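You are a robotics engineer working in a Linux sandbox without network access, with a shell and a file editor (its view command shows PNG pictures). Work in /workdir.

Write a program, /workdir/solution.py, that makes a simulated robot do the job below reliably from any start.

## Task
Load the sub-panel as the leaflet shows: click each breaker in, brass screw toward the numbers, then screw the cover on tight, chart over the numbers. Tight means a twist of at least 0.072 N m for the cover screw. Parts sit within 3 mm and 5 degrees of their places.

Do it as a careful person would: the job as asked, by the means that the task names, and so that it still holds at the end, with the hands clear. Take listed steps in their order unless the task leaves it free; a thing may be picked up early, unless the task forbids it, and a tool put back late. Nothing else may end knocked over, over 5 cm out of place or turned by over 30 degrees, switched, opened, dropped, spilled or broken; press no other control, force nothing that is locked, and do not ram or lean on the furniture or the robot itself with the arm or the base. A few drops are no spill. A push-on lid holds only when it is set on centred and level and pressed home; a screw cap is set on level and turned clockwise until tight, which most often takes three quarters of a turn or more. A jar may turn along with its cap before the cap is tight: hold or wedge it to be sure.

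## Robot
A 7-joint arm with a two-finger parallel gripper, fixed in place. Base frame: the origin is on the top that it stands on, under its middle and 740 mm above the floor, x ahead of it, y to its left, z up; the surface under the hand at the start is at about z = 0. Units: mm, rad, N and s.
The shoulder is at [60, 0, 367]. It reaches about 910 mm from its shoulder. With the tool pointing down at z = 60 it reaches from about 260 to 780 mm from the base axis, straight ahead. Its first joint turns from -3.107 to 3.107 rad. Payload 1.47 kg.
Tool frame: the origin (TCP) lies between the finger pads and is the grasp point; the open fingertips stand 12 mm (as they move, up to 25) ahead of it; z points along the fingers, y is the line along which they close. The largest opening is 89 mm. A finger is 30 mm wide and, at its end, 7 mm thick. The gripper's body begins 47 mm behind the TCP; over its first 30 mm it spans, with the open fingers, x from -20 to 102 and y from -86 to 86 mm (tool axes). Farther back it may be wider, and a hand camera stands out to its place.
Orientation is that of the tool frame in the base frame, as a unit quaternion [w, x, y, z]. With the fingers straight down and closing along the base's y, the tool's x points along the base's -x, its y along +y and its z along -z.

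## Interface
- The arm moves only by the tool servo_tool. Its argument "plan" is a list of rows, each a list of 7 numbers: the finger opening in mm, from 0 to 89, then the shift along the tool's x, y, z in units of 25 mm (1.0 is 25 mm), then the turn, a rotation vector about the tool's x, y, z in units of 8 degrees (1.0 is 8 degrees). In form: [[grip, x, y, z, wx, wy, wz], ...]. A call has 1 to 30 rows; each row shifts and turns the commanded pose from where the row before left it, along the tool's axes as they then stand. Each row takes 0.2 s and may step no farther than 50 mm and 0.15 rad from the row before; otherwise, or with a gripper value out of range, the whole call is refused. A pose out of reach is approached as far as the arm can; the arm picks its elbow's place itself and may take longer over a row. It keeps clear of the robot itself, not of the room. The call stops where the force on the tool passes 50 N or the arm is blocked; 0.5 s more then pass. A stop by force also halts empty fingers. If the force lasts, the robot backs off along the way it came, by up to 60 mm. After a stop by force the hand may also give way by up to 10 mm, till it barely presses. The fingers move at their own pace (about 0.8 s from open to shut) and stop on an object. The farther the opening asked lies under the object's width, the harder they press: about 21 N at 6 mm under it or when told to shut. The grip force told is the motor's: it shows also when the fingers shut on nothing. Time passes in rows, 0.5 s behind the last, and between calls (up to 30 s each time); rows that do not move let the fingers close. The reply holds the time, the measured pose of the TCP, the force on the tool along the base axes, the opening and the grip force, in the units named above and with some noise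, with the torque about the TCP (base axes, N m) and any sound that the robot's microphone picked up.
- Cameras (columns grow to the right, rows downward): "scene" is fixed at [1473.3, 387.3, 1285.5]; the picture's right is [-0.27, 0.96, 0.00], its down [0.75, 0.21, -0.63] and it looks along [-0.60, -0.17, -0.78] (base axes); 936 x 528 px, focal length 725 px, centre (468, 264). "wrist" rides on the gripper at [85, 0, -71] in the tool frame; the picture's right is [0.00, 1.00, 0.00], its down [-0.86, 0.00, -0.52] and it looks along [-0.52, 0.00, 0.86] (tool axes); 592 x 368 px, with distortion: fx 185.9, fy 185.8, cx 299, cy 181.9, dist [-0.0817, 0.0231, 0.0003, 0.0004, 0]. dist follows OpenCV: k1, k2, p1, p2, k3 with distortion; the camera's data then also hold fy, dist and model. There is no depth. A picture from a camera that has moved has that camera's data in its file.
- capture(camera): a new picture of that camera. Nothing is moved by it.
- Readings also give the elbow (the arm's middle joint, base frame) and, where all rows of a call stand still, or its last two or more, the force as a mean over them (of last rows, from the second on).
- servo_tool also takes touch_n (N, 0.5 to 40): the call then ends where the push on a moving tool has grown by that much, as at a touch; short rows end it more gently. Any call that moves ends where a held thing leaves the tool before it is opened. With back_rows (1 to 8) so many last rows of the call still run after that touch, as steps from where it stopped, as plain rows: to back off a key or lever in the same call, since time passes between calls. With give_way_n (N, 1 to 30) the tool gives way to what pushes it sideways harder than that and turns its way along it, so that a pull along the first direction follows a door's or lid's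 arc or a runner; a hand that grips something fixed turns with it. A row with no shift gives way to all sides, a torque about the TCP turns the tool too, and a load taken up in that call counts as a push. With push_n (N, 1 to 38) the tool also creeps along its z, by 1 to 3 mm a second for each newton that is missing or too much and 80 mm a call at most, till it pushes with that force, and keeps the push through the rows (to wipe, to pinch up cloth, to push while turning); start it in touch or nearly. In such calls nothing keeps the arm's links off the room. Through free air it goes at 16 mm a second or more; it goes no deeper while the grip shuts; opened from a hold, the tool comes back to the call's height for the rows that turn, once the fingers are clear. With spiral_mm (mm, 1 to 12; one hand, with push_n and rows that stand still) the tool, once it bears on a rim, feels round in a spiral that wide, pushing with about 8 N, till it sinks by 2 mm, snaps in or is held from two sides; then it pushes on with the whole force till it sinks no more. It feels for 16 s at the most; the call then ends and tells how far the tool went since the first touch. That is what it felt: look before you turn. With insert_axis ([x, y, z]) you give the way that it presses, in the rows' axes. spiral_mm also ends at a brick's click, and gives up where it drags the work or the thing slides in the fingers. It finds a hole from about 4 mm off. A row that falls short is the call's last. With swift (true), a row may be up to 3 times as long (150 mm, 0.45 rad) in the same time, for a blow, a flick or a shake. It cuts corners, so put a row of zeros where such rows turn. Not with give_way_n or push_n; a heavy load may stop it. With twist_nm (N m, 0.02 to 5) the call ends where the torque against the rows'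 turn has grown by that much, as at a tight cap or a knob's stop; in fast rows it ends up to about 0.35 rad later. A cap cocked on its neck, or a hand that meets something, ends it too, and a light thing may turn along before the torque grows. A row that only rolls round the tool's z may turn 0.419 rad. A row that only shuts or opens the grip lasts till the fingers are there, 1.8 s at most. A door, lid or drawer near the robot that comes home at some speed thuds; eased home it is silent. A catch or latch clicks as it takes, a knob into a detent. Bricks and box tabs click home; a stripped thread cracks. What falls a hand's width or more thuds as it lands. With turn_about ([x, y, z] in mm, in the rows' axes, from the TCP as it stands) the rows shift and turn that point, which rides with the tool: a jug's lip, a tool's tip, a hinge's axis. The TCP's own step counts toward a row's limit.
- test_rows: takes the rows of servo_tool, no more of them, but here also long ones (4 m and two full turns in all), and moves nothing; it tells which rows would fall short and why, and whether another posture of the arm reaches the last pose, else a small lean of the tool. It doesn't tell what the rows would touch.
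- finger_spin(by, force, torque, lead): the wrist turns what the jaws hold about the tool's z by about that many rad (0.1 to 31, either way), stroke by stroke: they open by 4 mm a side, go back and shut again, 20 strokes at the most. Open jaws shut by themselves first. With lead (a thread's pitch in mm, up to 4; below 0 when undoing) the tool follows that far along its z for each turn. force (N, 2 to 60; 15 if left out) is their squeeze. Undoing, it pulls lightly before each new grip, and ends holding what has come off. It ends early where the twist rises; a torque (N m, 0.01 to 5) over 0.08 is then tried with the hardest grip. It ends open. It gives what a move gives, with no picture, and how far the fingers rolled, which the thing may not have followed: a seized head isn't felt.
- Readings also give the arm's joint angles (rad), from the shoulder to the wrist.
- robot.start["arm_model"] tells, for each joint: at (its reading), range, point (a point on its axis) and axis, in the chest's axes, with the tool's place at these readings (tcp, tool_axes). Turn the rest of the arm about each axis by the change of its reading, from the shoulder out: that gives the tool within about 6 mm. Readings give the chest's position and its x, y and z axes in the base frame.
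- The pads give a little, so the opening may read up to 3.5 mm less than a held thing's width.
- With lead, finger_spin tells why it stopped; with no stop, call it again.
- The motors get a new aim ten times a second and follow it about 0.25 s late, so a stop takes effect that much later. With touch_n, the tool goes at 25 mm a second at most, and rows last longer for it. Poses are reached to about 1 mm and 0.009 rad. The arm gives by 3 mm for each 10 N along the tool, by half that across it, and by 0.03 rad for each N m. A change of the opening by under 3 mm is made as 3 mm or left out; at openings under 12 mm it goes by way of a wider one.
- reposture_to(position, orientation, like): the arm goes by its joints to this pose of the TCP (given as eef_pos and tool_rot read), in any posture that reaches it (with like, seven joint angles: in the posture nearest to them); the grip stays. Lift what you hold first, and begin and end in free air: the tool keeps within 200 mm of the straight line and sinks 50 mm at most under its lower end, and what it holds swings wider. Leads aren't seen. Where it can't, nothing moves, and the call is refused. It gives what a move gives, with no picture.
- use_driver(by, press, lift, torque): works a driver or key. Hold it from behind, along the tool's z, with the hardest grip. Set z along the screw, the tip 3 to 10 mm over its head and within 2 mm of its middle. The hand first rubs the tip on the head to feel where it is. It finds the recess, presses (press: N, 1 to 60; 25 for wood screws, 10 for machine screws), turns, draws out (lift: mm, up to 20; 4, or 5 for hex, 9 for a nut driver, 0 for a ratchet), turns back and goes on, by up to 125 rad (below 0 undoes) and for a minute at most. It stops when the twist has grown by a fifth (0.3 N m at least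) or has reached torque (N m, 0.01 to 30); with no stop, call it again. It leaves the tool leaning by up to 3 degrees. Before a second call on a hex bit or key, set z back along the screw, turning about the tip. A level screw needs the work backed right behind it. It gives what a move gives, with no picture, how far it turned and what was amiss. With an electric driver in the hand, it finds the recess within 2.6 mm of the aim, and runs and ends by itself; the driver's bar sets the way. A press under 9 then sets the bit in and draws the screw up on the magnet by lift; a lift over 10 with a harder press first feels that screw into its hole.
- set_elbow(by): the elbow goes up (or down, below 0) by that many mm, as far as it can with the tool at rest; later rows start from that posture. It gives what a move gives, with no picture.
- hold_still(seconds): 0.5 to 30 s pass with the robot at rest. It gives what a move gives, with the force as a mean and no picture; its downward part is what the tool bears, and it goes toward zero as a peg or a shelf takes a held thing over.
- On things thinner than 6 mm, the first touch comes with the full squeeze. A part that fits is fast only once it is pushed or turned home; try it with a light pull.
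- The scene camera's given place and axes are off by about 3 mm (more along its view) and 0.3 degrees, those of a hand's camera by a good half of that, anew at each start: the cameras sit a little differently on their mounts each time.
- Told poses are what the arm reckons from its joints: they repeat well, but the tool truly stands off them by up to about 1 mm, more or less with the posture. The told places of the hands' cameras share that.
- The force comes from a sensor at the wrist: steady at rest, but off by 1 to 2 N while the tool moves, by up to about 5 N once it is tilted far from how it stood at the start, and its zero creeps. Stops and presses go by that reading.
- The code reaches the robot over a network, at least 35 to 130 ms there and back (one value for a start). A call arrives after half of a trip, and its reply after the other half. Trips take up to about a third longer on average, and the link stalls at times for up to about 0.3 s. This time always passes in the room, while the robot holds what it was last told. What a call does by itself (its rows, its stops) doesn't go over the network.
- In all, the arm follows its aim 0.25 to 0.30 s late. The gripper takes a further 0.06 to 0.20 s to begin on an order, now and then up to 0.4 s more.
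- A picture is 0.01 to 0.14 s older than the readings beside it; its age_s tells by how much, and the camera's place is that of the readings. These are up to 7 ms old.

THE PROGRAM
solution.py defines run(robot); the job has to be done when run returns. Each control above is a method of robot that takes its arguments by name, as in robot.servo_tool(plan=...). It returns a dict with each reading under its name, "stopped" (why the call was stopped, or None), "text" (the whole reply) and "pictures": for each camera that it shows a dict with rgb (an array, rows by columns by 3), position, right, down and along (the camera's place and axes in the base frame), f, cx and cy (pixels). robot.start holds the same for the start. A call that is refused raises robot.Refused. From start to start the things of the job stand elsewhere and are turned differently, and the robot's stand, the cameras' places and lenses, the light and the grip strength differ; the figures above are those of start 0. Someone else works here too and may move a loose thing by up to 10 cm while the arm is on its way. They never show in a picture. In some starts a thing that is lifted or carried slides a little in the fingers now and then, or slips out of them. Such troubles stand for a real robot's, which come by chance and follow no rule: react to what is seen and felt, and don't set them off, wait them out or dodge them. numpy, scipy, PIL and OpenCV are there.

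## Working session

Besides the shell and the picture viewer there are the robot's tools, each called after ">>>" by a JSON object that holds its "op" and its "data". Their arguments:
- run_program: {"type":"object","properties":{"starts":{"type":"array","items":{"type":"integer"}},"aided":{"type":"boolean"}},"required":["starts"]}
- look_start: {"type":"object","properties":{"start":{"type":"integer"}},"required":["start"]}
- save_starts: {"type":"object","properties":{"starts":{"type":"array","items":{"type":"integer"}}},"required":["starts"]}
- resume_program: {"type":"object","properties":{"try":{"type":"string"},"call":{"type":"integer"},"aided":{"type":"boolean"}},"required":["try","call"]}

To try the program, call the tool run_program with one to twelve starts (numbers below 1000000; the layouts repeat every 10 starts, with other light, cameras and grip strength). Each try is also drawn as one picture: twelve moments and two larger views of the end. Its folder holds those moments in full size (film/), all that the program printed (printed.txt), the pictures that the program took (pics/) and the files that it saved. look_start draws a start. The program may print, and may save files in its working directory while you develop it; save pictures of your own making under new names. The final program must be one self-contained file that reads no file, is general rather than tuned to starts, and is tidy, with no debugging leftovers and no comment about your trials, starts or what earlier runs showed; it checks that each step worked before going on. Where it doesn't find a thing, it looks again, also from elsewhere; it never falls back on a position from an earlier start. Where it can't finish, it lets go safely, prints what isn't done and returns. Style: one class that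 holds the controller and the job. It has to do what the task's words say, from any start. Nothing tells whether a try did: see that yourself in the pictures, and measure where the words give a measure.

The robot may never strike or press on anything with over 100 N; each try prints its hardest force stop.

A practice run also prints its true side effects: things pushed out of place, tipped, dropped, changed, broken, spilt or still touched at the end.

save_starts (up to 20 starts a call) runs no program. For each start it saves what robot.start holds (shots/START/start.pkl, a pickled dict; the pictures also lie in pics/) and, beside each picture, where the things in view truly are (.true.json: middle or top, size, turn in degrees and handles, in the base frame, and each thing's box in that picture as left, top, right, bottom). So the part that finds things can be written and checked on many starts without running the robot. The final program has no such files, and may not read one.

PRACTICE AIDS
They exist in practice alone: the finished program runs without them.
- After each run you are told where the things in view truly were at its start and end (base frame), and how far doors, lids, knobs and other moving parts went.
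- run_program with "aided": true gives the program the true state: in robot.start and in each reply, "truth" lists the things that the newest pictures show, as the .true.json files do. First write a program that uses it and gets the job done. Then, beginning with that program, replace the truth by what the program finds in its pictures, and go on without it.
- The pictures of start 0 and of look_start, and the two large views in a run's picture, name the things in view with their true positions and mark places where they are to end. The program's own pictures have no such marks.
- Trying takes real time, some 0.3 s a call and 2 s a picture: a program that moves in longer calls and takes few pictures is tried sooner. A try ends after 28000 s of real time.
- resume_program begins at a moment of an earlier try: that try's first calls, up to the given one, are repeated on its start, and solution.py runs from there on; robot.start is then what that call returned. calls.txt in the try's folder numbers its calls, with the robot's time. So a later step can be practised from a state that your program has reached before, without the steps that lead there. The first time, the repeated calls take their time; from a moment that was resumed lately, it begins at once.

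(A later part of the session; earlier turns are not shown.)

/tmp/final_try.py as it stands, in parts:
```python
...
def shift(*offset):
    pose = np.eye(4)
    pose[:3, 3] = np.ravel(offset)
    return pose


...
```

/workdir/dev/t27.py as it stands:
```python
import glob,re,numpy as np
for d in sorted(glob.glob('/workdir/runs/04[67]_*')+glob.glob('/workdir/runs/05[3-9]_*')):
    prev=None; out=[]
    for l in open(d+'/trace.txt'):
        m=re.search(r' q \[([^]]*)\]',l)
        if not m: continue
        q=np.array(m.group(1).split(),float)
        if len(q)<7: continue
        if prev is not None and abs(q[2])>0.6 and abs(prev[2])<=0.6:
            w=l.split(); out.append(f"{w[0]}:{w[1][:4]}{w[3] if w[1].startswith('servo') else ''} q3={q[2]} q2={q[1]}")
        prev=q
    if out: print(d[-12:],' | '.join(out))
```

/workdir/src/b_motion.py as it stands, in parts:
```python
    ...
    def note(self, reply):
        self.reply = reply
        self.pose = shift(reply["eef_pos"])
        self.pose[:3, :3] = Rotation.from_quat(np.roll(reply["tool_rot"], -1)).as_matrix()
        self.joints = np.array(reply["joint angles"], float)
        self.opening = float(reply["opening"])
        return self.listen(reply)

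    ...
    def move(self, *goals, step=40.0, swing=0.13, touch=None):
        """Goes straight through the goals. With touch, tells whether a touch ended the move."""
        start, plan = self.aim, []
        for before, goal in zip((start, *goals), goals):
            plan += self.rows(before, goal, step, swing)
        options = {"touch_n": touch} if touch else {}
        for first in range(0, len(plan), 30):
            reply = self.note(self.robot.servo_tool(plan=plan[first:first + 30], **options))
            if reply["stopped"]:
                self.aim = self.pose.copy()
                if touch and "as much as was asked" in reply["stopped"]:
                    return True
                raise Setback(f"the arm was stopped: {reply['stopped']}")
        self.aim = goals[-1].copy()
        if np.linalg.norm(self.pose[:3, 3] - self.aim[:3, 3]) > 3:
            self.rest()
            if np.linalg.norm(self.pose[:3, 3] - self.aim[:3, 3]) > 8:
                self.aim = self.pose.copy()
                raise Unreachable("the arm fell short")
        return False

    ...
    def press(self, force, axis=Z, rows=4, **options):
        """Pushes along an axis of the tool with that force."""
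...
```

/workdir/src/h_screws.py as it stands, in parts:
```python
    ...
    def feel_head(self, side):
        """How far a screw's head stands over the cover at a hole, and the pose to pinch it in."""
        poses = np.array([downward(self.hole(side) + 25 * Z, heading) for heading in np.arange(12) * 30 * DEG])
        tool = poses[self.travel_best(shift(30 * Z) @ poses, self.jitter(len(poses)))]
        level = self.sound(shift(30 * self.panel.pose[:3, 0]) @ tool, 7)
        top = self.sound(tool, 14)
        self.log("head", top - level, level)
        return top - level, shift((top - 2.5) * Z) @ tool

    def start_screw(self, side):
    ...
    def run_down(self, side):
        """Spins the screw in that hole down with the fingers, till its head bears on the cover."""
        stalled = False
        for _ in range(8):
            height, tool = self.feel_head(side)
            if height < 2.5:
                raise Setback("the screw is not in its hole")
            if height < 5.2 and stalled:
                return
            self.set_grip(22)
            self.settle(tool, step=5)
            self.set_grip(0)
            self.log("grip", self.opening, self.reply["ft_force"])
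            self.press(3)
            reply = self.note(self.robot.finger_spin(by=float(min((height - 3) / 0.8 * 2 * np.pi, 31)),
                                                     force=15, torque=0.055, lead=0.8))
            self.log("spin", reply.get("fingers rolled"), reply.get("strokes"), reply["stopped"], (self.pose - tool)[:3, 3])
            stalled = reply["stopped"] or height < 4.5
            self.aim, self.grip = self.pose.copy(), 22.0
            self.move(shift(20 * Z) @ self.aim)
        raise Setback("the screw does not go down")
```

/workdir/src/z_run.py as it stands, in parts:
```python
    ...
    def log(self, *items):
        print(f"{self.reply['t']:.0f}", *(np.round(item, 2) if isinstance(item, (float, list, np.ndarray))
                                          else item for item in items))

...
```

```bash
cd /workdir/runs; grep -h " spin " 0[45]*/log.txt | sed 's/.* spin [^ ]* [^ ]* //; s/\[.*//' | sort | uniq -c | sort -rn; grep " spin " 0*/log.txt | grep -v "None\|twist at the wrist rose" | cut -c1-200; grep -l "passed its limit" 0[45]*/trace.txt; python3 /workdir/dev/t27.py 2>&1 | tail -15
```

```text
    154 None 
    102 the twist at the wrist rose to the torque asked for 
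     10 the grip shut on nothing 
      4 it turns too hard, or the strokes slip, at about 0.04 N m 
      4 it turns too hard, or the strokes slip, at about 0.01 N m 
      2 the jaws are shut, and hold nothing 
      1 the force on the tool passed its limit at 50 N (the readings are from after the stop); the commanded pose is now the measured one 
      1 it turns too hard, or the strokes slip, at about 0.05 N m 
      1 it turns too hard, or the strokes slip, at about 0.02 N m 
031_start53/log.txt:836 t1357 spin 7.56 5 it turns too hard, or the strokes slip, at about 0.05 N m [ 1.57 -2.33  4.21]
031_start55/log.txt:880 t1372 spin 8.62 5 it turns too hard, or the strokes slip, at about 0.04 N m [ 1.81 -1.87  7.03]
031_start55/log.txt:910 t1489 spin 1.1 3 it turns too hard, or the strokes slip, at about 0.04 N m [ 1.81 -1.57  4.23]
035_start63/log.txt:815 t1318 spin 0.02 2 it turns too hard, or the strokes slip, at about 0.02 N m [ 0.14 -0.44  5.11]
035_start63/log.txt:827 t1344 spin 0.19 2 it turns too hard, or the strokes slip, at about 0.02 N m [ 0.94 -0.74  5.41]
035_start66/log.txt:983 t1581 spin 18.03 8 it turns too hard, or the strokes slip, at about 0.04 N m [ 0.61 -1.07  5.28]
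035_start69/log.txt:1091 t1697 spin 0.0 0 the grip shut on nothing [ 0.32 -0.5   8.26]
035_start69/log.txt:1139 t1902 spin 0.02 2 it turns too hard, or the strokes slip, at about 0.02 N m [ 0.83 -0.5   8.22]
036_start71/log.txt:811 t1282 spin 0.19 2 it turns too hard, or the strokes slip, at about 0.02 N m [ 1.61 -0.65  5.63]
036_start73/log.txt:964 t1513 spin 0.0 0 the grip shut on nothing [-0.37  0.05  5.35]
036_start74/log.txt:842 t1568 spin 0.0 0 the grip shut on nothing [-0.81 -0.25  4.22]
036_start74/log.txt:1226 t2323 spin 0.0 0 the grip shut on nothing [-0.11 -0.45  4.02]
046_start85/log.txt:813 t1327 spin 0.0 0 the grip shut on nothing [ 0.49 -0.4   2.6 ]
046_start86/log.txt:936 t1518 spin 0.0 0 the grip shut on nothing [0.14 0.35 2.6 ]
046_start87/log.txt:1621 t2536 spin 0.0 0 the grip shut on nothing [-0.33  0.93  2.4 ]
046_start88/log.txt:957 t1656 spin 0.04 2 it turns too hard, or the strokes slip, at about 0.01 N m [ 1.05 -0.38  2.6 ]
047_start94/log.txt:1054 t1806 spin 13.14 7 it turns too hard, or the strokes slip, at about 0.04 N m [-0.53  1.    0.9 ]
047_start96/log.txt:882 t1446 spin 0.02 1 the grip shut on nothing [-0.48  1.    2.3 ]
047_start96/log.txt:925 t1577 spin 0.02 2 it turns too hard, or the strokes slip, at about 0.01 N m [ 0.62 -0.1   2.7 ]
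050_start108/log.txt:888 t1428 spin 12.27 7 it turns too hard, or the strokes slip, at about 0.04 N m [-1.64  0.5   1.  ]
050_start108/log.txt:908 t1522 spin 12.29 9 it turns too hard, or the strokes slip, at about 0.05 N m [-0.84 -0.4   0.8 ]
050_start109/log.txt:1055 t1700 spin 0.0 0 the jaws are shut, and hold nothing [0.32 1.64 4.4 ]
053_start110/log.txt:1042 t1795 spin 0.0 0 the grip shut on nothing [ 0.02 -0.33  2.4 ]
053_start113/log.txt:876 t1454 spin 0.0 0 the grip shut on nothing [ 0.88 -0.04  2.3 ]
053_start116/log.txt:959 t1587 spin 1.8 4 it turns too hard, or the strokes slip, at about 0.04 N m [-1.51  1.49  2.7 ]
053_start117/log.txt:821 t1321 spin 0.0 0 the grip shut on nothing [ 0.69 -1.    2.3 ]
054_start123/log.txt:859 t1488 spin 0.0 0 the grip shut on nothing [ 0.02 -0.03  2.5 ]
054_start123/log.txt:879 t1584 spin 16.46 8 it turns too hard, or the strokes slip, at about 0.04 N m [-1.88  1.87  0.4 ]
054_start125/log.txt:928 t1579 spin 0.0 0 the grip shut on nothing [-0.42 -0.68  2.4 ]
054_start127/log.txt:904 t1406 spin 0.02 2 it turns too hard, or the strokes slip, at about 0.01 N m [ 0.77 -0.17  2.6 ]
054_start127/log.txt:962 t1594 spin 0.0 0 the grip shut on nothing [0.47 0.03 2.6 ]
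058_start130/log.txt:834 t1318 spin 0.04 2 it turns too hard, or the strokes slip, at about 0.02 N m [-0.22 -0.73  2.5 ]
058_start131/log.txt:874 t1426 spin 0.04 2 it turns too hard, or the strokes slip, at about 0.01 N m [-0.2   0.75  2.2 ]
058_start139/log.txt:953 t1629 spin 0.0 0 the jaws are shut, and hold nothing [ 0.85 -1.84  2.6 ]
058_start139/log.txt:974 t1696 spin 10.12 4 the force on the tool passed its limit at 50 N (the readings are from after the stop); the commanded pose is now the measured one [0.05 1.16 1.1 ]
040_start78/trace.txt
046_start87/trace.txt
058_start139/trace.txt
054_start127 53:serv(30, q3=0.66 q2=1.12 | 133:serv(2, q3=0.8 q2=0.9 | 147:serv(30, q3=-0.8 q2=0.43 | 259:serv(19, q3=0.74 q2=0.6 | 373:serv(4, q3=1.03 q2=0.61 | 921:fing q3=-0.63 q2=0.59 | 1125:serv(15, q3=-0.67 q2=0.59
054_start128 89:serv(3, q3=-1.26 q2=0.3 | 185:serv(30, q3=0.87 q2=0.5 | 236:serv(26, q3=-0.66 q2=1.11 | 456:serv(23, q3=-0.67 q2=1.04 | 913:fing q3=-0.62 q2=0.59 | 935:serv(1, q3=-0.68 q2=0.56
054_start129 92:serv(5, q3=0.66 q2=0.92 | 153:serv(28, q3=0.63 q2=0.76 | 171:serv(7, q3=0.64 q2=0.17 | 250:serv(27, q3=-0.61 q2=0.91 | 253:serv(1, q3=-0.61 q2=0.89 | 318:serv(30, q3=-1.11 q2=1.11 | 369:serv(2, q3=-0.65 q2=0.99 | 410:repo q3=-0.71 q2=0.3 | 414:serv(2, q3=-0.64 q2=0.34 | 835:repo q3=-0.94 q2=0.36 | 937:fing q3=-0.61 q2=0.44 | 1007:serv(1, q3=-0.63 q2=0.67
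055_start129 302:repo q3=0.62 q2=0.35 | 393:serv(8, q3=-0.62 q2=0.44
s/057_start9 12:serv(30, q3=0.87 q2=0.83 | 19:serv(9, q3=0.79 q2=0.7 | 21:serv(9, q3=0.79 q2=0.95
058_start130 424:serv(9, q3=0.65 q2=0.98 | 726:serv(8, q3=0.63 q2=0.44 | 856:serv(1, q3=-0.64 q2=0.56 | 909:fing q3=-0.68 q2=0.93
058_start131 47:serv(10, q3=0.69 q2=0.95 | 304:serv(20, q3=0.63 q2=0.19 | 438:serv(9, q3=0.63 q2=0.87 | 824:serv(1, q3=-0.63 q2=0.52
058_start132 167:repo q3=-0.62 q2=0.11 | 546:serv(10, q3=0.66 q2=1.02 | 822:fing q3=-0.82 q2=0.52 | 875:fing q3=-0.63 q2=0.86 | 895:serv(1, q3=-0.62 q2=0.81
058_start133 343:repo q3=0.61 q2=0.21 | 446:repo q3=-0.8 q2=0.24 | 733:fing q3=-0.64 q2=0.58
058_start134 47:serv(10, q3=0.69 q2=0.66 | 308:serv(9, q3=0.68 q2=1.12 | 444:serv(9, q3=0.62 q2=0.66 | 835:serv(1, q3=-0.63 q2=0.52
058_start135 265:serv(18, q3=0.62 q2=0.3 | 319:serv(10, q3=-0.7 q2=0.6 | 466:serv(10, q3=0.71 q2=1.03 | 777:fing q3=-0.62 q2=0.57 | 796:fing q3=-0.62 q2=0.58
058_start136 140:serv(11, q3=0.62 q2=0.24 | 169:serv(9, q3=-0.68 q2=1.06 | 234:serv(20, q3=0.64 q2=0.51 | 982:fing q3=-0.62 q2=0.58
058_start137 54:serv(10, q3=0.7 q2=1.14 | 242:serv(16, q3=0.72 q2=0.59 | 738:fing q3=-0.61 q2=0.58 | 761:serv(1, q3=-0.63 q2=0.52 | 984:serv(7, q3=-0.69 q2=0.6
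058_start138 70:serv(18, q3=0.63 q2=0.2 | 225:serv(9, q3=-0.63 q2=1.11 | 505:serv(8, q3=0.62 q2=0.85 | 922:fing q3=-0.61 q2=0.58 | 940:fing q3=-0.64 q2=0.61
058_start139 159:serv(9, q3=0.62 q2=0.74 | 320:serv(9, q3=0.65 q2=0.78 | 411:serv(8, q3=-0.63 q2=0.44 | 581:serv(10, q3=-0.69 q2=0.8 | 884:serv(1, q3=-0.7 q2=0.39 | 931:fing q3=-0.63 q2=0.72
```

```bash
cd /workdir; cat src/a_head.py; cat dev/t27.py; cat dev/rep.sh
```

```text
"""Loads the sub-panel: clicks the breakers in, lays the cover on and screws it tight.

Lengths are in mm and angles in rad. A pose is a 4 x 4 matrix in the base frame; a box is a row
(x0, x1, y0, y1, z0, z1) in the frame of the thing that it belongs to.
"""
from contextlib import suppress
from itertools import product
from types import SimpleNamespace

import cv2
import numpy as np
from scipy.ndimage import gaussian_filter1d
from scipy.spatial.transform import Rotation

X, Y, Z = np.eye(3)
DEG = np.pi / 180

# The robot: its first joint's axis, the camera in the tool frame, and its own stand.
BASE = np.array([60.0, 0, 0])
SHOULDER, WRIST, REACH = np.array([60.0, 0, 367]), np.array([0, 0, -199.0]), 727.0
EYE, GAZE = np.array([85.0, 0, -71]), np.array([-0.34, 0, 0.94])
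SENSOR = np.array([0, 0, -140.0])
STAND = [(-137, 140, -132, 218, 68, 102), (-100, 100, -100, 100, 0, 68),
         (5, 118, -58, 58, 100, 420), (-150, -60, 120, 210, 100, 1200)]

RUN_UP = 45.0
TIGHT = 0.16  # N m; the job asks for 0.072 at least.

# Table frame: x along it, away from the robot. Walls stand behind the robot and the leaflet.
TABLE = (-620, 620, -370, 370, 0, 0)
WALLS = [(-1000, -845, -2000, 2000, 0, 2000), (-1000, 2000, 470, 600, 0, 2000)]

# Panel frame: x from slot 1 to slot 10, the numbers on the -y side, z up from the table.
ORDER = "red yellow yellow blue red blue yellow blue red blue".split()
SLOTS = (np.arange(10) - 4.5) * 25.46
FLOOR, RIM, LUG = 17.0, 66.0, 93.3
PANEL = [(-165, 165, -105, -103, 0, RIM), (-165, 165, 103, 105, 0, RIM),
         (-165, -163, -105, 105, 0, RIM), (163, 165, -105, 105, 0, RIM),
         (-11, 11, -105, -82, 50, RIM), (-11, 11, 82, 105, 50, RIM),
         (-165, 165, -105, 105, 0, 2), (-133, 133, -62, 70, 0, 15),
         (-133, 133, -43, -39, 0, 24), (-133, 133, 39, 43, 0, 24)]

# Breaker frame: as the panel's when seated, from the middle of its foot. Body, head, toggle.
BREAKER = [(-12, 12, -37.5, 37.5, 0, 46), (-12.3, 12.3, -21, 21, 46, 63), (-4.5, 4.5, 2.5, 11.5, 63, 73)]

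# Cover frame: as the panel's when screwed on, from the middle of its upper face.
KNOB = 149.0
COVER = [(-168, 168, -108, -22, -2, 0), (-168, 168, 22, 108, -2, 0), (-168, -127.5, -23, 23, -2, 0),
         (127.5, 168, -23, 23, -2, 0), (-160, -138, -11, 11, 0, 24), (138, 160, -11, 11, 0, 24)]

# Leaflet frame: x along the board's lower edge, y up the leaning board, z out of its face.
LEAFLET = [(-212, 212, 0, 306, -60, 0), (-212, 212, 30, 235, -115, -60), (-212, 212, 60, 165, -170, -115)]

# Screw frame: x toward the tip, from the middle of the head.
SCREW = [(-2, 2, -4.5, 4.5, -4.5, 4.5), (2, 16, -2.5, 2.5, -2.5, 2.5)]

# Driver frame: x toward the tip, from the middle of the handle, which is a little oval.
TIP, HANDLE = 159.0, 31.8
DRIVER = [(-46, 61, -17, 17, -16, 16), (61, TIP, -3, 3, -3, 3)]


def unit(vector):
    return np.asarray(vector, float) / np.linalg.norm(vector, axis=-1, keepdims=True)


def shift(*offset):
    pose = np.eye(4)
    pose[:3, 3] = np.ravel(offset)
    return pose


def turn(rotation_vector):
    pose = np.eye(4)
    pose[:3, :3] = Rotation.from_rotvec(rotation_vector).as_matrix()
    return pose


def flat(position, heading):
    """A pose with z up and x toward the heading."""
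    return shift(position) @ turn(Z * heading)


def downward(position, heading, lean=0.0):
    """A tool pose: camera toward the heading, fingers down and leaning toward that side."""
    return flat(position, heading) @ turn(X * np.pi) @ turn(Y * lean)


def carry(pose, points):
    """Points given in the frame of a pose (or of each of many poses), in the outer frame."""
    points = np.asarray(points, float)
    origin = pose[..., :3, 3] if points.ndim == 1 else pose[..., None, :3, 3]
    return points @ np.swapaxes(pose[..., :3, :3], -1, -2) + origin


def inverse(pose):
    return np.linalg.inv(pose)


def bearing(vector):
    return np.arctan2(np.asarray(vector)[..., 1], np.asarray(vector)[..., 0])


def angle_between(first, second):
    return Rotation.from_matrix(first[:3, :3].T @ second[:3, :3]).magnitude()


def fingertip(opening):
    """How far the fingertips stand ahead of the TCP."""
    return float(np.interp(opening, [0, 8, 20, 30, 45, 60, 75, 89],
                           [24.2, 25, 25.3, 24.9, 23.8, 21.3, 17.2, 12.2]))


def finger_balls(opening):
    """Balls (x, y, z, radius) that fill the finger on the tool's +y side; the blade comes first."""
    y, z = opening / 2, fingertip(opening)
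    blade = [(side * (15 - radius), y + radius, z - back, radius)
             for back, radius in ((3.5, 3.5), (13, 4.4), (24, 5.7), (35, 7)) for side in (-1, 0, 1)]
    links = [(x, y + out, z - back, 9) for out, back in ((11, 46), (25, 61)) for x in (-6, 6)]
    return np.array(blade + links + [(0, 45 + 0.33 * opening, -48 - 0.25 * opening, 12)])


def hand_balls(opening):
    """Balls that fill the whole hand; the first 18 are the ends of the two blades."""
    left = finger_balls(opening)
    right = left * [1, -1, 1, 1]
    body = [(0, -30, -67, 21), (0, 0, -67, 21), (0, 30, -67, 21), (0, -15, -105, 37),
            (0, 15, -105, 37), (0, 0, -140, 44), (92, 0, -82, 19), (68, 0, -106, 9),
            (48, 0, -126, 9), (-42, 0, -106, 19), (-42, 0, -124, 19), (0, 0, -180, 46),
            (0, 0, -215, 46), (0, 0, -247, 50)]
    return np.vstack([left[:9], right[:9], left[9:], right[9:], body])


def box_balls(boxes, radius, pose=np.eye(4)):
    """Balls that roughly fill the boxes of a thing in that pose."""
    balls = []
    for box in np.reshape(boxes, (-1, 3, 2)):
        inset = min(radius, *(box[:, 1] - box[:, 0]) / 2)
        steps = [np.linspace(low + inset, high - inset, int(np.ceil((high - low) / (2 * radius))))
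                 for low, high in box]
        balls += [(*carry(pose, point), inset) for point in product(*steps)]
    return np.array(balls)
import glob,re,numpy as np
for d in sorted(glob.glob('/workdir/runs/04[67]_*')+glob.glob('/workdir/runs/05[3-9]_*')):
    prev=None; out=[]
    for l in open(d+'/trace.txt'):
        m=re.search(r' q \[([^]]*)\]',l)
        if not m: continue
        q=np.array(m.group(1).split(),float)
        if len(q)<7: continue
        if prev is not None and abs(q[2])>0.6 and abs(prev[2])<=0.6:
            w=l.split(); out.append(f"{w[0]}:{w[1][:4]}{w[3] if w[1].startswith('servo') else ''} q3={q[2]} q2={q[1]}")
        prev=q
    if out: print(d[-12:],' | '.join(out))
#!/bin/bash
for d in /workdir/runs/$1_start*; do echo "== $d $(grep END $d/log.txt) snaps $(grep -c 'push.*snap' $d/log.txt) highcarry $(grep -c 'carry False' $d/log.txt)"; grep "SETBACK\|stray\|spiral\|push.*None\|Error\|set lying\|breakers " $d/log.txt | cut -c1-${2:-120} | head -${3:-14}; done
```

```bash
cd /workdir/runs; for s in "053_start110 1042" "053_start113 876" "054_start125 928" "058_start130 834" "058_start131 874" "054_start127 904"; do set -- $s; echo "== $1"; grep -B3 " spin " $1/log.txt | grep -B2 "^$2 " | cut -c1-120; awk -v n=$2 '$1>=n-9 && $1<=n' $1/trace.txt | cut -c1-215 | sed 's/servo_tool//; s/torque=[^]]*]//'; done
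```

```text
== 053_start110
1033 t1786 head 6.3 -0.6
1040 t1793 grip 2.5 [-6.2  5.9 10.4]
1042 t1795 spin 0.0 0 the grip shut on nothing [ 0.02 -0.33  2.4 ]
1033  {'plan': (1, [-0.2, -0.6, -14.3], 0.0)} t=1785.6 eef_pos=[671.8, 23.9, 112.3] ft_force=[0.8, -0.1, -0.1]  opening=0.0 q [ 0.07  0.75 -0.04  1.6   0.04  0.79  2.63]
1034  {'plan': (1, [0.0, 0.0, 0.0], 22.0)} t=1786.8 eef_pos=[671.9, 23.8, 113.4] ft_force=[0.7, 0.0, -0.4]  opening=22.0 q [ 0.08  0.75 -0.04  1.6   0.03  0.79  2.64]
1035  {'plan': (4, [0.0, -0.0, 16.8], 22.0)} t=1788.2 eef_pos=[671.7, 23.9, 95.8] ft_force=[0.9, -0.2, -0.3]  opening=22.0 q [ 0.08  0.78 -0.04  1.6   0.04  0.76  2.64]
1036  {'plan': (1, [-0.3, 0.2, -0.4], 22.0)} t=1789.0 eef_pos=[671.8, 24.6, 97.0] ft_force=[0.6, -0.2, -0.5]  opening=22.0 q [ 0.07  0.78 -0.04  1.6   0.04  0.76  2.62]
1037  {'plan': (1, [0.1, -0.4, 0.8], 22.0)} t=1789.8 eef_pos=[672.7, 23.6, 95.9] ft_force=[0.5, 0.0, -0.3]  opening=22.0 q [ 0.07  0.79 -0.04  1.59  0.04  0.77  2.63]
1038  {'plan': (1, [0.4, 1.0, -0.3], 22.0)} t=1790.6 eef_pos=[671.7, 24.6, 95.8] ft_force=[0.7, -0.4, -0.4]  opening=22.0 q [ 0.07  0.78 -0.04  1.6   0.04  0.76  2.63]
1039  {'plan': (1, [0.0, -0.4, -0.4], 22.0)} t=1791.4 eef_pos=[671.7, 24.6, 95.8] ft_force=[0.6, -0.1, -0.4]  opening=22.0 q [ 0.07  0.78 -0.04  1.6   0.04  0.76  2.63]
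1040  {'plan': (1, [0.0, 0.0, 0.0], 0.0)} t=1792.6 eef_pos=[671.9, 25.2, 98.6] ft_force=[-6.2, 5.9, 10.4]  opening=2.5 q [ 0.08  0.78 -0.04  1.6   0.04  0.77  2.64]
1041  {'plan': (4, [0.0, 0.0, 0.0], 0.0), 'push_n': 3.0, 'insert_axis': [0.0, 0.0, 1.0]} t=1794.0 eef_pos=[672.2, 23.6, 98.5] ft_force=[0.5, -0.4, 2.6]  opening=0.0 q [ 0.08  0.78 -
1042 finger_spin {'by': 25.91813939211577, 'force': 15, 'torque': 0.055, 'lead': 0.8} t=1795.3 eef_pos=[671.9, 23.9, 98.6] ft_force=[0.6, -0.2, 0.9]  opening=0.0 stopped=the grip shut on no
== 053_start113
868 t1445 head 8.8 -0.09
874 t1452 grip 0.0 [ 0.5 -0.2  1.3]
876 t1454 spin 0.0 0 the grip shut on nothing [ 0.88 -0.04  2.3 ]
867  {'plan': (20, [0.0, -0.0, 20.0], 0.0), 'touch_n': 2} t=1444.2 eef_pos=[670.6, -49.4, 101.8] ft_force=[0.9, -0.1, 0.7]  opening=0.0 stopped=stopped in row 8: the force on the t
868  {'plan': (1, [0.0, -0.3, -11.3], 0.0)} t=1445.0 eef_pos=[669.7, -49.7, 111.7] ft_force=[0.7, -0.2, -0.2]  opening=0.0 q [-0.06  0.75 -0.02  1.6   0.02  0.8   2.  ]
869  {'plan': (1, [0.0, 0.0, 0.0], 22.0)} t=1446.2 eef_pos=[670.1, -50.3, 112.6] ft_force=[0.8, -0.3, 0.1]  opening=22.1 q [-0.06  0.75 -0.02  1.59  0.02  0.8   2.  ]
870  {'plan': (3, [0.0, -0.0, 13.8], 22.0)} t=1447.5 eef_pos=[670.6, -50.3, 99.1] ft_force=[0.9, -0.2, 0.2]  opening=22.1 q [-0.06  0.78 -0.02  1.59  0.02  0.78  2.  ]
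871  {'plan': (1, [-0.8, 0.2, -0.2], 22.0)} t=1448.3 eef_pos=[671.0, -48.9, 99.2] ft_force=[1.0, -0.2, 0.2]  opening=22.1 q [-0.06  0.78 -0.02  1.6   0.02  0.76  2.  ]
872  {'plan': (1, [0.7, -0.2, -0.1], 22.0)} t=1449.1 eef_pos=[670.5, -50.2, 99.1] ft_force=[0.8, -0.1, 0.2]  opening=22.1 q [-0.06  0.78 -0.02  1.6   0.02  0.76  2.  ]
873  {'plan': (1, [-0.7, 0.0, -0.2], 22.0)} t=1449.9 eef_pos=[671.1, -49.3, 99.1] ft_force=[0.8, -0.3, 0.2]  opening=22.1 q [-0.06  0.78 -0.02  1.59  0.02  0.78  2.  ]
874  {'plan': (1, [0.0, 0.0, 0.0], 0.0)} t=1451.5 eef_pos=[671.4, -49.5, 101.6] ft_force=[0.5, -0.2, 1.3]  opening=0.0 stopped=stopped in row 1: the held thing left the tool; the co
875  {'plan': (4, [0.0, 0.0, 0.0], 0.0), 'push_n': 3.0, 'insert_axis': [0.0, 0.0, 1.0]} t=1452.7 eef_pos=[671.6, -49.6, 101.6] ft_force=[0.9, -0.1, 0.8]  opening=0.0 stopped=stopped
876 finger_spin {'by': 31.0, 'force': 15, 'torque': 0.055, 'lead': 0.8} t=1453.5 eef_pos=[671.7, -49.6, 101.6] ft_force=[0.6, -0.1, 0.9]  opening=0.0 stopped=the grip shut on nothing q [-0.06
== 054_start125
921 t1571 head 4.5 -0.68
926 t1576 grip 8.8 [ 2.6 -0.5 -1.1]
928 t1579 spin 0.0 0 the grip shut on nothing [-0.42 -0.68  2.4 ]
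919  {'plan': (1, [0.0, -0.0, 6.0], 0.0)} t=1566.8 eef_pos=[539.4, 82.5, 107.1] ft_force=[0.6, 0.4, -1.2]  opening=0.0 q [ 0.2   0.44 -0.03  2.18  0.02  0.53  2.25]
920  {'plan': (20, [0.0, -0.0, 20.0], 0.0), 'touch_n': 2} t=1570.0 eef_pos=[539.2, 82.7, 96.9] ft_force=[0.3, 0.6, -1.0]  opening=0.0 stopped=stopped in row 13: the force on the t
921  {'plan': (1, [-0.0, 0.4, -16.2], 0.0)} t=1570.8 eef_pos=[538.1, 82.8, 112.9] ft_force=[0.3, 0.6, -1.4]  opening=0.0 q [ 0.2   0.42 -0.02  2.18  0.03  0.54  2.24]
922  {'plan': (1, [0.0, 0.0, 0.0], 22.0)} t=1571.9 eef_pos=[538.3, 82.9, 113.0] ft_force=[0.5, 0.7, -1.3]  opening=22.0 q [ 0.2   0.42 -0.02  2.18  0.03  0.54  2.24]
923  {'plan': (4, [0.0, -0.0, 18.7], 22.0)} t=1573.3 eef_pos=[538.8, 82.8, 94.1] ft_force=[0.5, 0.5, -1.3]  opening=22.0 q [ 0.2   0.47 -0.02  2.18  0.04  0.5   2.24]
924  {'plan': (1, [-0.2, 0.1, -0.3], 22.0)} t=1574.1 eef_pos=[538.8, 82.9, 93.9] ft_force=[0.5, 0.7, -1.2]  opening=22.0 q [ 0.21  0.47 -0.03  2.18  0.03  0.5   2.25]
925  {'plan': (1, [-0.1, 0.0, -0.5], 22.0)} t=1574.9 eef_pos=[538.7, 82.9, 94.8] ft_force=[0.5, 0.6, -1.2]  opening=22.0 q [ 0.21  0.46 -0.03  2.18  0.03  0.5   2.25]
926  {'plan': (1, [0.0, 0.0, 0.0], 0.0)} t=1576.0 eef_pos=[539.4, 82.5, 95.1] ft_force=[2.6, -0.5, -1.1]  opening=8.8 q [ 0.21  0.46 -0.04  2.18  0.02  0.5   2.25]
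927  {'plan': (4, [0.0, 0.0, 0.0], 0.0), 'push_n': 3.0, 'insert_axis': [0.0, 0.0, 1.0]} t=1577.4 eef_pos=[539.4, 82.5, 95.2] ft_force=[1.9, -1.1, 2.3]  opening=8.8 q [ 0.21  0.46 
928 finger_spin {'by': 11.780972450961723, 'force': 15, 'torque': 0.055, 'lead': 0.8} t=1579.4 eef_pos=[538.4, 82.3, 96.8] ft_force=[0.8, 0.7, -0.9]  opening=0.0 stopped=the grip shut on no
== 058_start130
825 t1298 head 8.9 -0.64
832 t1306 grip 8.8 [ 0.5 -1.4  0.8]
834 t1318 spin 0.04 2 it turns too hard, or the strokes slip, at about 0.02 N m [-0.22 -0.73  2.5 ]
825  {'plan': (1, [0.1, -0.2, -11.7], 0.0)} t=1298.5 eef_pos=[539.3, 154.9, 112.7] ft_force=[0.7, -1.7, 0.4]  opening=0.0 q [ 0.26  0.46  0.05  2.11 -0.04  0.57 -2.27]
826  {'plan': (1, [0.0, 0.0, 0.0], 22.0)} t=1299.8 eef_pos=[539.5, 155.0, 112.8] ft_force=[0.6, -1.5, 0.5]  opening=22.0 q [ 0.26  0.46  0.05  2.11 -0.04  0.57 -2.27]
827  {'plan': (3, [0.0, -0.0, 14.2], 22.0)} t=1301.0 eef_pos=[540.0, 155.2, 98.5] ft_force=[0.3, -0.9, 1.1]  opening=22.0 q [ 0.26  0.5   0.05  2.1  -0.05  0.54 -2.27]
828  {'plan': (1, [-0.1, -0.3, -0.4], 22.0)} t=1301.8 eef_pos=[539.8, 155.2, 99.8] ft_force=[0.5, -1.1, 0.4]  opening=22.0 q [ 0.26  0.5   0.05  2.1  -0.05  0.54 -2.27]
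829  {'plan': (1, [-0.2, -0.2, 0.9], 22.0)} t=1302.6 eef_pos=[539.8, 154.0, 98.3] ft_force=[0.6, -1.3, 0.6]  opening=22.0 q [ 0.26  0.5   0.05  2.1  -0.05  0.54 -2.27]
830  {'plan': (1, [0.4, 0.9, -0.6], 22.0)} t=1303.5 eef_pos=[540.3, 156.0, 98.5] ft_force=[0.9, -1.0, 0.5]  opening=22.0 q [ 0.25  0.5   0.06  2.1  -0.04  0.54 -2.27]
831  {'plan': (1, [-0.2, -1.1, -0.4], 22.0)} t=1304.3 eef_pos=[539.7, 153.7, 99.3] ft_force=[0.7, -1.0, 0.3]  opening=22.0 q [ 0.25  0.49  0.06  2.11 -0.04  0.54 -2.27]
832  {'plan': (1, [0.0, 0.0, 0.0], 0.0)} t=1305.5 eef_pos=[539.6, 153.7, 99.4] ft_force=[0.5, -1.4, 0.8]  opening=8.8 q [ 0.25  0.49  0.06  2.11 -0.04  0.54 -2.27]
833  {'plan': (4, [0.0, 0.0, 0.0], 0.0), 'push_n': 3.0, 'insert_axis': [0.0, 0.0, 1.0]} t=1307.0 eef_pos=[539.9, 153.8, 100.2] ft_force=[-4.2, -5.6, 12.1]  opening=3.6 q [ 0.25  
834 finger_spin {'by': 31.0, 'force': 15, 'torque': 0.055, 'lead': 0.8} t=1318.5 eef_pos=[539.7, 154.2, 101.4] ft_force=[0.2, -1.4, 0.3]  opening=12.8 stopped=it turns too hard, or the stro
== 058_start131
865 t1406 head 8.8 -0.59
872 t1413 grip 0.0 [0.1 0.1 2.1]
874 t1426 spin 0.04 2 it turns too hard, or the strokes slip, at about 0.01 N m [-0.2   0.75  2.2 ]
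865  {'plan': (1, [0.4, 0.4, -11.8], 0.0)} t=1405.8 eef_pos=[640.0, 55.4, 112.3] ft_force=[-0.4, 0.1, -0.3]  opening=0.0 q [ 0.1   0.67 -0.01  1.75  0.01  0.72  0.61]
866  {'plan': (1, [0.0, 0.0, 0.0], 22.0)} t=1407.0 eef_pos=[640.3, 55.5, 112.6] ft_force=[-0.1, 0.0, -0.3]  opening=22.0 q [ 0.1   0.67 -0.01  1.75  0.01  0.72  0.61]
867  {'plan': (3, [0.0, -0.0, 14.3], 22.0)} t=1408.2 eef_pos=[640.7, 55.7, 98.5] ft_force=[-0.1, 0.6, -0.5]  opening=22.0 q [ 0.1   0.7  -0.01  1.75  0.01  0.7   0.61]
868  {'plan': (1, [-0.1, -0.4, -0.2], 22.0)} t=1409.0 eef_pos=[640.6, 55.7, 98.7] ft_force=[-0.1, 0.6, -0.5]  opening=22.0 q [ 0.1   0.7  -0.01  1.75  0.01  0.7   0.61]
869  {'plan': (1, [-0.1, -0.5, 0.0], 22.0)} t=1409.8 eef_pos=[641.5, 57.0, 98.5] ft_force=[0.2, 0.2, -0.5]  opening=22.0 q [ 0.11  0.7  -0.01  1.74  0.01  0.7   0.61]
870  {'plan': (1, [-0.2, 1.1, -0.2], 22.0)} t=1410.6 eef_pos=[640.6, 55.7, 98.3] ft_force=[-0.1, 0.3, -0.4]  opening=22.0 q [ 0.1   0.7  -0.01  1.75  0.01  0.7   0.61]
871  {'plan': (1, [-0.1, -0.5, -0.4], 22.0)} t=1411.4 eef_pos=[640.6, 55.7, 99.6] ft_force=[0.0, 0.2, -0.7]  opening=22.0 q [ 0.1   0.69 -0.01  1.75  0.01  0.7   0.61]
872  {'plan': (1, [0.0, 0.0, 0.0], 0.0)} t=1412.6 eef_pos=[641.3, 55.8, 100.8] ft_force=[0.1, 0.1, 2.1]  opening=0.0 q [ 0.11  0.69 -0.01  1.75  0.01  0.7   0.61]
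873  {'plan': (4, [0.0, 0.0, 0.0], 0.0), 'push_n': 3.0, 'insert_axis': [0.0, 0.0, 1.0]} t=1414.0 eef_pos=[641.2, 55.9, 100.8] ft_force=[0.6, 0.0, 2.4]  opening=0.0 q [ 0.11  0.6
874 finger_spin {'by': 31.0, 'force': 15, 'torque': 0.055, 'lead': 0.8} t=1426.0 eef_pos=[640.6, 56.9, 100.9] ft_force=[-0.1, 0.4, -0.5]  opening=12.8 stopped=it turns too hard, or the st
== 054_start127
895 t1385 head 9.0 -0.62
902 t1392 grip 0.0 [0.1 0.1 1.9]
904 t1406 spin 0.02 2 it turns too hard, or the strokes slip, at about 0.01 N m [ 0.77 -0.17  2.6 ]
895  {'plan': (1, [0.5, 0.3, -11.6], 0.0)} t=1385.4 eef_pos=[537.1, 99.0, 112.7] ft_force=[0.2, 0.5, -1.0]  opening=0.0 q [ 0.15  0.42  0.05  2.18 -0.04  0.54 -2.38]
896  {'plan': (1, [0.0, 0.0, 0.0], 22.0)} t=1386.6 eef_pos=[537.1, 99.2, 112.9] ft_force=[0.3, 0.4, -0.9]  opening=21.9 q [ 0.15  0.42  0.05  2.18 -0.04  0.54 -2.38]
897  {'plan': (3, [0.0, -0.0, 14.1], 22.0)} t=1387.8 eef_pos=[537.5, 99.3, 99.3] ft_force=[0.4, 0.7, -1.1]  opening=21.9 q [ 0.15  0.46  0.05  2.18 -0.05  0.51 -2.38]
898  {'plan': (1, [-0.3, 0.5, 0.3], 22.0)} t=1388.6 eef_pos=[537.8, 100.4, 98.4] ft_force=[0.2, 0.5, -1.1]  opening=21.9 q [ 0.15  0.46  0.06  2.17 -0.04  0.52 -2.38]
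899  {'plan': (1, [-0.6, -0.6, -0.6], 22.0)} t=1389.4 eef_pos=[538.6, 99.1, 99.5] ft_force=[0.1, 0.6, -1.1]  opening=21.9 q [ 0.15  0.46  0.05  2.17 -0.05  0.51 -2.38]
900  {'plan': (1, [0.7, 0.1, 0.5], 22.0)} t=1390.2 eef_pos=[537.3, 99.6, 98.1] ft_force=[0.1, 0.5, -1.0]  opening=21.9 q [ 0.15  0.46  0.05  2.18 -0.05  0.5  -2.37]
901  {'plan': (1, [-0.7, 0.3, -0.9], 22.0)} t=1391.0 eef_pos=[538.0, 99.2, 99.1] ft_force=[0.3, 0.4, -1.0]  opening=21.9 q [ 0.14  0.46  0.06  2.17 -0.04  0.52 -2.38]
902  {'plan': (1, [0.0, 0.0, 0.0], 0.0)} t=1392.4 eef_pos=[538.8, 99.0, 101.5] ft_force=[0.1, 0.1, 1.9]  opening=0.0 q [ 0.14  0.46  0.06  2.17 -0.04  0.52 -2.38]
903  {'plan': (4, [0.0, 0.0, 0.0], 0.0), 'push_n': 3.0, 'insert_axis': [0.0, 0.0, 1.0]} t=1393.8 eef_pos=[539.2, 99.1, 101.5] ft_force=[-1.1, 0.2, 3.4]  opening=0.0 q [ 0.14  0.4
904 finger_spin {'by': 31.0, 'force': 15, 'torque': 0.055, 'lead': 0.8} t=1405.9 eef_pos=[538.8, 99.4, 101.6] ft_force=[0.2, 0.5, -1.0]  opening=12.9 stopped=it turns too hard, or the stro
```

```bash
cd /workdir/dev; cat ed.py; cat > /tmp/e1.py <<'EOF'
import re
p='/workdir/src/h_screws.py'
s=open(p).read()
old='''        return top - level, shift((top - 2.5) * Z) @ tool
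'''
new='''        return top - level, shift(max(top - 3.3, level + 1.3) * Z) @ tool
'''
assert old in s; s=s.replace(old,new)
old='''            self.press(3)
            reply = self.note(self.robot.finger_spin(by=float(min((height - 3) / 0.8 * 2 * np.pi, 31)),
                                                     force=15, torque=0.055, lead=0.8))
            self.log("spin", reply.get("fingers rolled"), reply.get("strokes"), reply["stopped"], (self.pose - tool)[:3, 3])
            stalled = reply["stopped"] or height < 4.5
'''
new='''            self.press(3)
            if self.opening > 7:
                reply = self.note(self.robot.finger_spin(by=float(min((height - 3) / 0.8 * 2 * np.pi, 31)),
                                                         force=15, torque=0.055, lead=0.8))
                self.log("spin", reply.get("fingers rolled"), reply.get("strokes"), reply["stopped"], (self.pose - tool)[:3, 3])
                stalled = reply["stopped"]
            stalled = stalled or height < 4.5
'''
assert old in s; s=s.replace(old,new)
open(p,'w').write(s)
EOF
python3 /tmp/e1.py; sed -n '/def run_down/,$p' ../src/h_screws.py; cat ../src/i_driver.py ../src/z_run.py
```

```text
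def sub(f,a,b):
    f='/workdir/src/'+f; s=open(f).read(); assert s.count(a)==1,(f,s.count(a),a); open(f,'w').write(s.replace(a,b))
def between(f,a,b,new):
    f='/workdir/src/'+f; s=open(f).read(); i=s.index(a); k=s.index(b,i+len(a)) if b else len(s); open(f,'w').write(s[:i]+new+s[k:])
    def run_down(self, side):
        """Spins the screw in that hole down with the fingers, till its head bears on the cover."""
        stalled = False
        for _ in range(8):
            height, tool = self.feel_head(side)
            if height < 2.5:
                raise Setback("the screw is not in its hole")
            if height < 5.2 and stalled:
                return
            self.set_grip(22)
            self.settle(tool, step=5)
            self.set_grip(0)
            self.log("grip", self.opening, self.reply["ft_force"])
            self.press(3)
            if self.opening > 7:
                reply = self.note(self.robot.finger_spin(by=float(min((height - 3) / 0.8 * 2 * np.pi, 31)),
                                                         force=15, torque=0.055, lead=0.8))
                self.log("spin", reply.get("fingers rolled"), reply.get("strokes"), reply["stopped"], (self.pose - tool)[:3, 3])
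                stalled = reply["stopped"]
            stalled = stalled or height < 4.5
            self.aim, self.grip = self.pose.copy(), 22.0
            self.move(shift(20 * Z) @ self.aim)
        raise Setback("the screw does not go down")

    # ------------------------------------------------------------------------------------ driver

    def see_driver(self):
        """Looks closely at the driver."""
        before = flat(self.driver.pose[:3, 3] * [1, 1, 0], bearing(self.driver.pose[:3, 0])) @ DRIVER_REST
        self.driver.pose = before
        self.set_grip(89)
        view = self.look(carry(before, 50 * X), 210, bearing(before[:3, 0]), [self.driver])
        agreement = max(self.fit([view], self.driver, DRIVER_PARTS, ON_TABLE, reach=reach) for reach in (7, 3))
        eye = carry(inverse(self.driver.pose), self.eye(view))
        # The bands show on the handle's top, not at its axis.
        self.driver.pose = self.driver.pose @ shift(14 * (eye[0] - 33) / eye[2] * X)
        self.log("driver", agreement, (inverse(before) @ self.driver.pose)[:3, 3], self.driver.pose[:3, 3])
        if agreement < 0.45:
            raise Setback("the driver is not where it was")

    def freer_pose(self):
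        """The nearest pose, well away from the table's edge, in which the driver can be taken from behind."""
        start, grip = self.driver.pose, DRIVER_GRIPS[0]
        heading = bearing(start[:3, 0])
        bare = self.bare_table(self.look(carry(start, -110 * X), 380, heading + np.pi), self.driver)
        poses = np.array([flat([start[0, 3] + x, start[1, 3] + y, 0], heading + angle) @ DRIVER_REST for x, y, angle
                          in product(range(-252, 253, 12), range(-252, 253, 12), np.arange(-2, 3) * 12 * DEG)])
        around = carry(poses, list(product(range(-70, 171, 12), range(-48, 49, 12), [0]))) * [1, 1, 0]
        poses = poses[(bare(around) | (self.distance(around, [self.driver]) < 45)).all(axis=1)]
        ends = [-46 * X, TIP * X]
        costs = np.linalg.norm(carry(poses, ends) - carry(start, ends), axis=2).sum(axis=1) / 40
        load = box_balls(DRIVER, 12.5, inverse(grip.pose)) + [0, 0, 0, 8]
        room = self.hand_room(poses @ grip.pose, grip.opening, [self.driver], load)
        some = [k for k in np.argsort(costs) if room[k] > 7][:60]
        if some:
            costs = costs[some] + self.grip_costs(poses[some] @ grip.pose, grip.opening, [self.driver], least=7)[1]
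            if np.isfinite(costs.min()):
                return poses[some[costs.argmin()]]
        raise Setback("no free place for the driver")

    def shift_driver(self, goal):
        """Moves the lying driver to a pose, just over the table where the way is free."""
        joints, costs = self.pick_costs(self.driver, SHIFT_GRIPS)
        for k in np.flatnonzero(np.isfinite(costs)):
            grip = SHIFT_GRIPS[k]
            costs[k] += self.grip_costs(np.array([goal @ grip.pose]), grip.opening, [self.driver], near=joints[k])[1][0]
        if not np.isfinite(costs.min()):
            raise Setback("no way to shift the driver")
        grip = SHIFT_GRIPS[costs.argmin()]
        self.log("shift", grip.width, grip.pose[:3, 2], (inverse(self.driver.pose) @ goal)[:3, 3])
        self.take(self.driver, grip, joints[costs.argmin()], slack=3)
        self.driver_places.append(self.driver.origin)
        start, end = shift(10 * Z) @ self.pose, shift(10 * Z) @ goal @ inverse(self.driver.in_hand)
        if angle_between(start, end) < 0.5 and self.hand_room(
                np.linspace(start, end, 12), self.opening, load=self.load).min() > 1:
            self.move(start, end, step=8, swing=0.05)
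        else:
            self.travel(shift(15 * Z) @ end)
        self.set_down(goal, 10)

    def take_driver(self):
        """Takes the driver from behind, after making room for the hand where that is needed."""
        for _ in range(3):
            self.see_driver()
            joints, costs = self.pick_costs(self.driver, DRIVER_GRIPS)
            if np.isfinite(costs.min()):
                self.take(self.driver, DRIVER_GRIPS[costs.argmin()], joints[costs.argmin()], slack=3)
                self.driver_places.append(self.driver.origin)
                self.log("took", self.opening, self.driver.grip.pose[:3, 2])
                return
            self.shift_driver(self.freer_pose())
        raise Setback("no way to take the driver")

    def over_screw(self, side):
        """Stands the held driver over a screw; gives the pose with its tip on the cover, and how far it can turn."""
        poses = self.upright_poses(self.hole(side), TIP)
        first, costs = self.postures(shift(30 * Z) @ poses)
        joints, free, spans = first, np.isfinite(costs), np.zeros(len(poses))
        for k in range(17):
            after, reached = self.solve(np.roll(poses, k, axis=0), joints)
            free &= reached & (np.abs(after - joints).max(axis=1) < 0.5) & (self.arm_room(after) > 5)
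            joints, spans = after, np.where(free, k * 10 * DEG, spans)
            costs += free * self.strain(after) / 8
        best = np.argmin(costs - 8 * spans + self.jitter(len(poses)))
        if spans[best] < 100 * DEG:
            raise Unreachable("the driver cannot be turned there")
        self.travel(shift(30 * Z) @ poses[best], first[best])
        return poses[best], spans[best]

    def tip(self):
        return carry(self.pose @ self.driver.in_hand, TIP * X)

    def feel(self, tool, above):
        """Lowers the driver from above a tool pose till it touches; gives how far off the pose that is."""
        self.move(shift((tool[2, 3] + above - self.aim[2, 3]) * Z) @ self.aim, shift(above * Z) @ tool, step=10)
        if not (self.move(shift(-above * Z) @ tool, step=0.9, touch=2) and self.holding()):
            raise Setback("the driver's tip is not where it should be")
        return (self.pose - tool)[:3, 3]

    def wind(self, angle, zero):
        """Turns the driver clockwise about its tip while pressing it; gives the twist on it.

        zero is what the force reads in free air; it shows in the torque by the sensor's lever.
        """
        axis, rows = self.driver.in_hand[:3, 0], int(abs(angle) / (2.5 * DEG)) + 1
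        reply = self.note(self.robot.servo_tool(
            plan=[[self.grip, 0, 0, 0, *(axis * angle / rows / (8 * DEG)).tolist()]] * rows, push_n=9.0,
            insert_axis=axis.tolist(), turn_about=carry(self.driver.in_hand, TIP * X).tolist()))
        self.aim = self.pose.copy()
        if not self.holding():
            raise Setback("the driver has slipped out")
        aside = (np.cross(self.tip() - self.pose[:3, 3], reply["ft_force"] - zero)
                 + np.cross(self.pose[:3, :3] @ SENSOR, zero))
        return reply["torque"][2] - aside[2] / 1000

    def turn_tight(self, span, zero, face):
        """Turns the screw under the driver by that angle at most; tells whether it came tight.

        A tip that sinks to the height of the cover's face has slid off the screw.
        """
        slack, twists, turned = np.mean([self.wind(0, zero) for _ in range(3)]), [0.0], 0.0
        while turned < span and min(twists[-2:]) < TIGHT and self.tip()[2] > face:
            step = (4 if twists[-1] > 0.09 else 8) * DEG
            twists.append(self.wind(step, zero) - slack)
            turned += step
        self.log("twists", turned / DEG, slack, zero, twists, self.tip(), self.reply.get("heard"))
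        tight = min(twists[-2:]) >= TIGHT and self.tip()[2] > face
        for _ in range(8 * int(twists[-1] > 0.06)):
            if self.wind(-3 * DEG, zero) - slack < 0.06:
                break
        self.press(1, self.driver.in_hand[:3, 0])
        self.move(shift(25 * Z) @ self.pose, step=4)
        return tight

    def find_recess(self, side, tool):
        """Feels with the driver for the recess of the screw on that side, and leaves the tip in it.

        Each touch tells cover, head or recess by its height; that narrows down where the screw is.
        """
        level = self.feel(shift(-25 * side * self.panel.pose[:3, 1]) @ tool, 14)[2]
        tool = shift(level * Z) @ tool
        grid = np.array(list(product(np.arange(-16, 16.1, 0.25), np.arange(-7, 7.1, 0.25))))
        odds = np.exp(-(grid ** 2).sum(axis=1) / 5) + 0.03 * np.exp(-((grid / [9, 3]) ** 2).sum(axis=1))
        places = grid @ [unit(np.cross(tool[:3, 1], Z)), tool[:3, 1] * [1, 1, 0]]
        for _ in range(45):
            touch = places[odds.argmax()] + self.feel(shift(places[odds.argmax()]) @ tool, 8)
            apart = np.linalg.norm((places - touch)[:, :2], axis=1)
            cover, head = ramp(apart, 5, 6.8), ramp(apart, 0.5, 1.7) * (1 - ramp(apart, 4.8, 6))
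            odds *= 0.03 + (cover if touch[2] < 0.8 else head if touch[2] > 3.3 else 0.4 * (1 - cover - head))
            odds /= odds.sum()
            if 0.8 <= touch[2] <= 3.3 and odds[apart < 2].sum() > 0.3:
                self.log("recess", _, level, touch)
                error = (self.hole(side) - self.tip()) * [1, 1, 0] - level * Z
                self.keep(inverse(self.pose) @ shift(error) @ self.pose @ self.driver.in_hand)
                return
        raise Setback("the driver did not find the screw's recess")

    def tighten(self, side):
        """Turns the screw on that side tight with the driver."""
        if not self.held:
            self.take_driver()
        for _ in range(6):
            tool, span = self.over_screw(side)
            zero = self.rest(1.5)
            self.find_recess(side, tool)
            if self.turn_tight(span, zero, self.hole(side)[2]):
                return
        raise Setback("the screw does not come tight")

    def return_driver(self):
        """Lays the driver back where it was found."""
        if self.held:
            self.put_back()
        ends = [-46 * X, TIP * X]
        for _ in range(4):
            self.see_driver()
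            if np.abs(carry(self.driver.pose, ends) - carry(self.driver_places[0], ends)).max() < 20:
                return
            self.shift_driver(self.driver_places[0])
        raise Setback("the driver is not back in its place")

    # ----------------------------------------------------------------------------------- the job

    def log(self, *items):
        print(f"{self.reply['t']:.0f}", *(np.round(item, 2) if isinstance(item, (float, list, np.ndarray))
                                          else item for item in items))

    def make_room(self):
        """Shifts the hand, step by step, to where it and the arm have room."""
        ways = unit([way for way in product((-1, 0, 1), (-1, 0, 1), (0, 1)) if any(way)])
        for _ in range(10):
            poses = np.array([self.aim] + [shift(12 * way) @ self.aim for way in ways])
            joints, reached = self.solve(poses, np.tile(self.joints, (len(poses), 1)))
            room = np.minimum(self.hand_room(poses, self.grip), self.arm_room(joints)) - 100 * ~reached
            if room[0] > 25 or not room.argmax() or self.move(poses[room.argmax()], touch=8):
                return

    def recover(self):
        """After a setback: takes back or lowers what the hand still holds, and draws the hand clear."""
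        self.aim = self.pose.copy()
        self.rest()
        if self.holding() and self.tries % 3 < 2:
            with suppress(Setback):
                self.put_back()
        if self.held and self.opening > 2:
            self.move(shift(-self.pose[2, 3] * Z) @ self.aim, step=4, touch=4)
            self.release(0)
        if self.held:
            self.held.pose = self.pose @ self.held.in_hand
        self.held, self.load = None, np.zeros((0, 4))
        if self.pose[2, 3] < 130 and self.hand_room(self.pose, self.grip) < 25:
            self.draw_back(touch=8)
        self.make_room()

    def attempt(self, step, *arguments):
        """Carries a step out; where it fails, looks at things afresh and tries again."""
        self.shunned = []
        for self.tries in range(8):
            try:
                if self.tries:
                    self.recover()
                    if step != self.survey:
                        self.look_again()
                return step(*arguments)
            except (Setback, self.robot.Refused) as setback:
                trouble = setback
                self.log("SETBACK", setback)
        raise Setback(trouble)

    def withdraw(self):
        """Lets go of whatever is held and takes the hand up, clear of everything."""
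        self.tries = 0
        for step in (self.recover, lambda: self.overview(NEAR_STATIONS[1:2])):
            try:
                step()
            except (Setback, self.robot.Refused) as setback:
                print(f"While withdrawing the hand: {setback}.")

    def work(self):
        """Does the job step by step, and tells what is left undone if a step cannot be done."""
        sides = {"upper": 1, "lower": -1}
        steps = [("find the things", self.survey)]
        steps += [(f"click breaker {number} in", self.load_slot, number) for number in range(1, len(ORDER) + 1)]
        steps += [("lay the cover on", self.cover_panel), ("make sure of the breakers", self.press_home)]
        steps += [(f"{verb} the {name} screw", step, side) for (verb, step), (name, side) in product(
            (("start", self.start_screw), ("run down", self.run_down), ("tighten", self.tighten)), sides.items())]
        steps += [("put the driver back", self.return_driver), ("make sure of the breakers", self.press_home)]
        for count, (_, *step) in enumerate(steps):
            if count < self.checkpoint(count): continue
            try:
                self.attempt(*step)
            except Setback as setback:
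                print(f"Stopped, as {setback}. Not done: {'; '.join(name for name, *_ in steps[count:])}.")
                break
        else:
            print("The sub-panel is loaded and its cover is screwed on tight.")
        self.withdraw()


def run(robot):
    SubPanelJob(robot).work()
```

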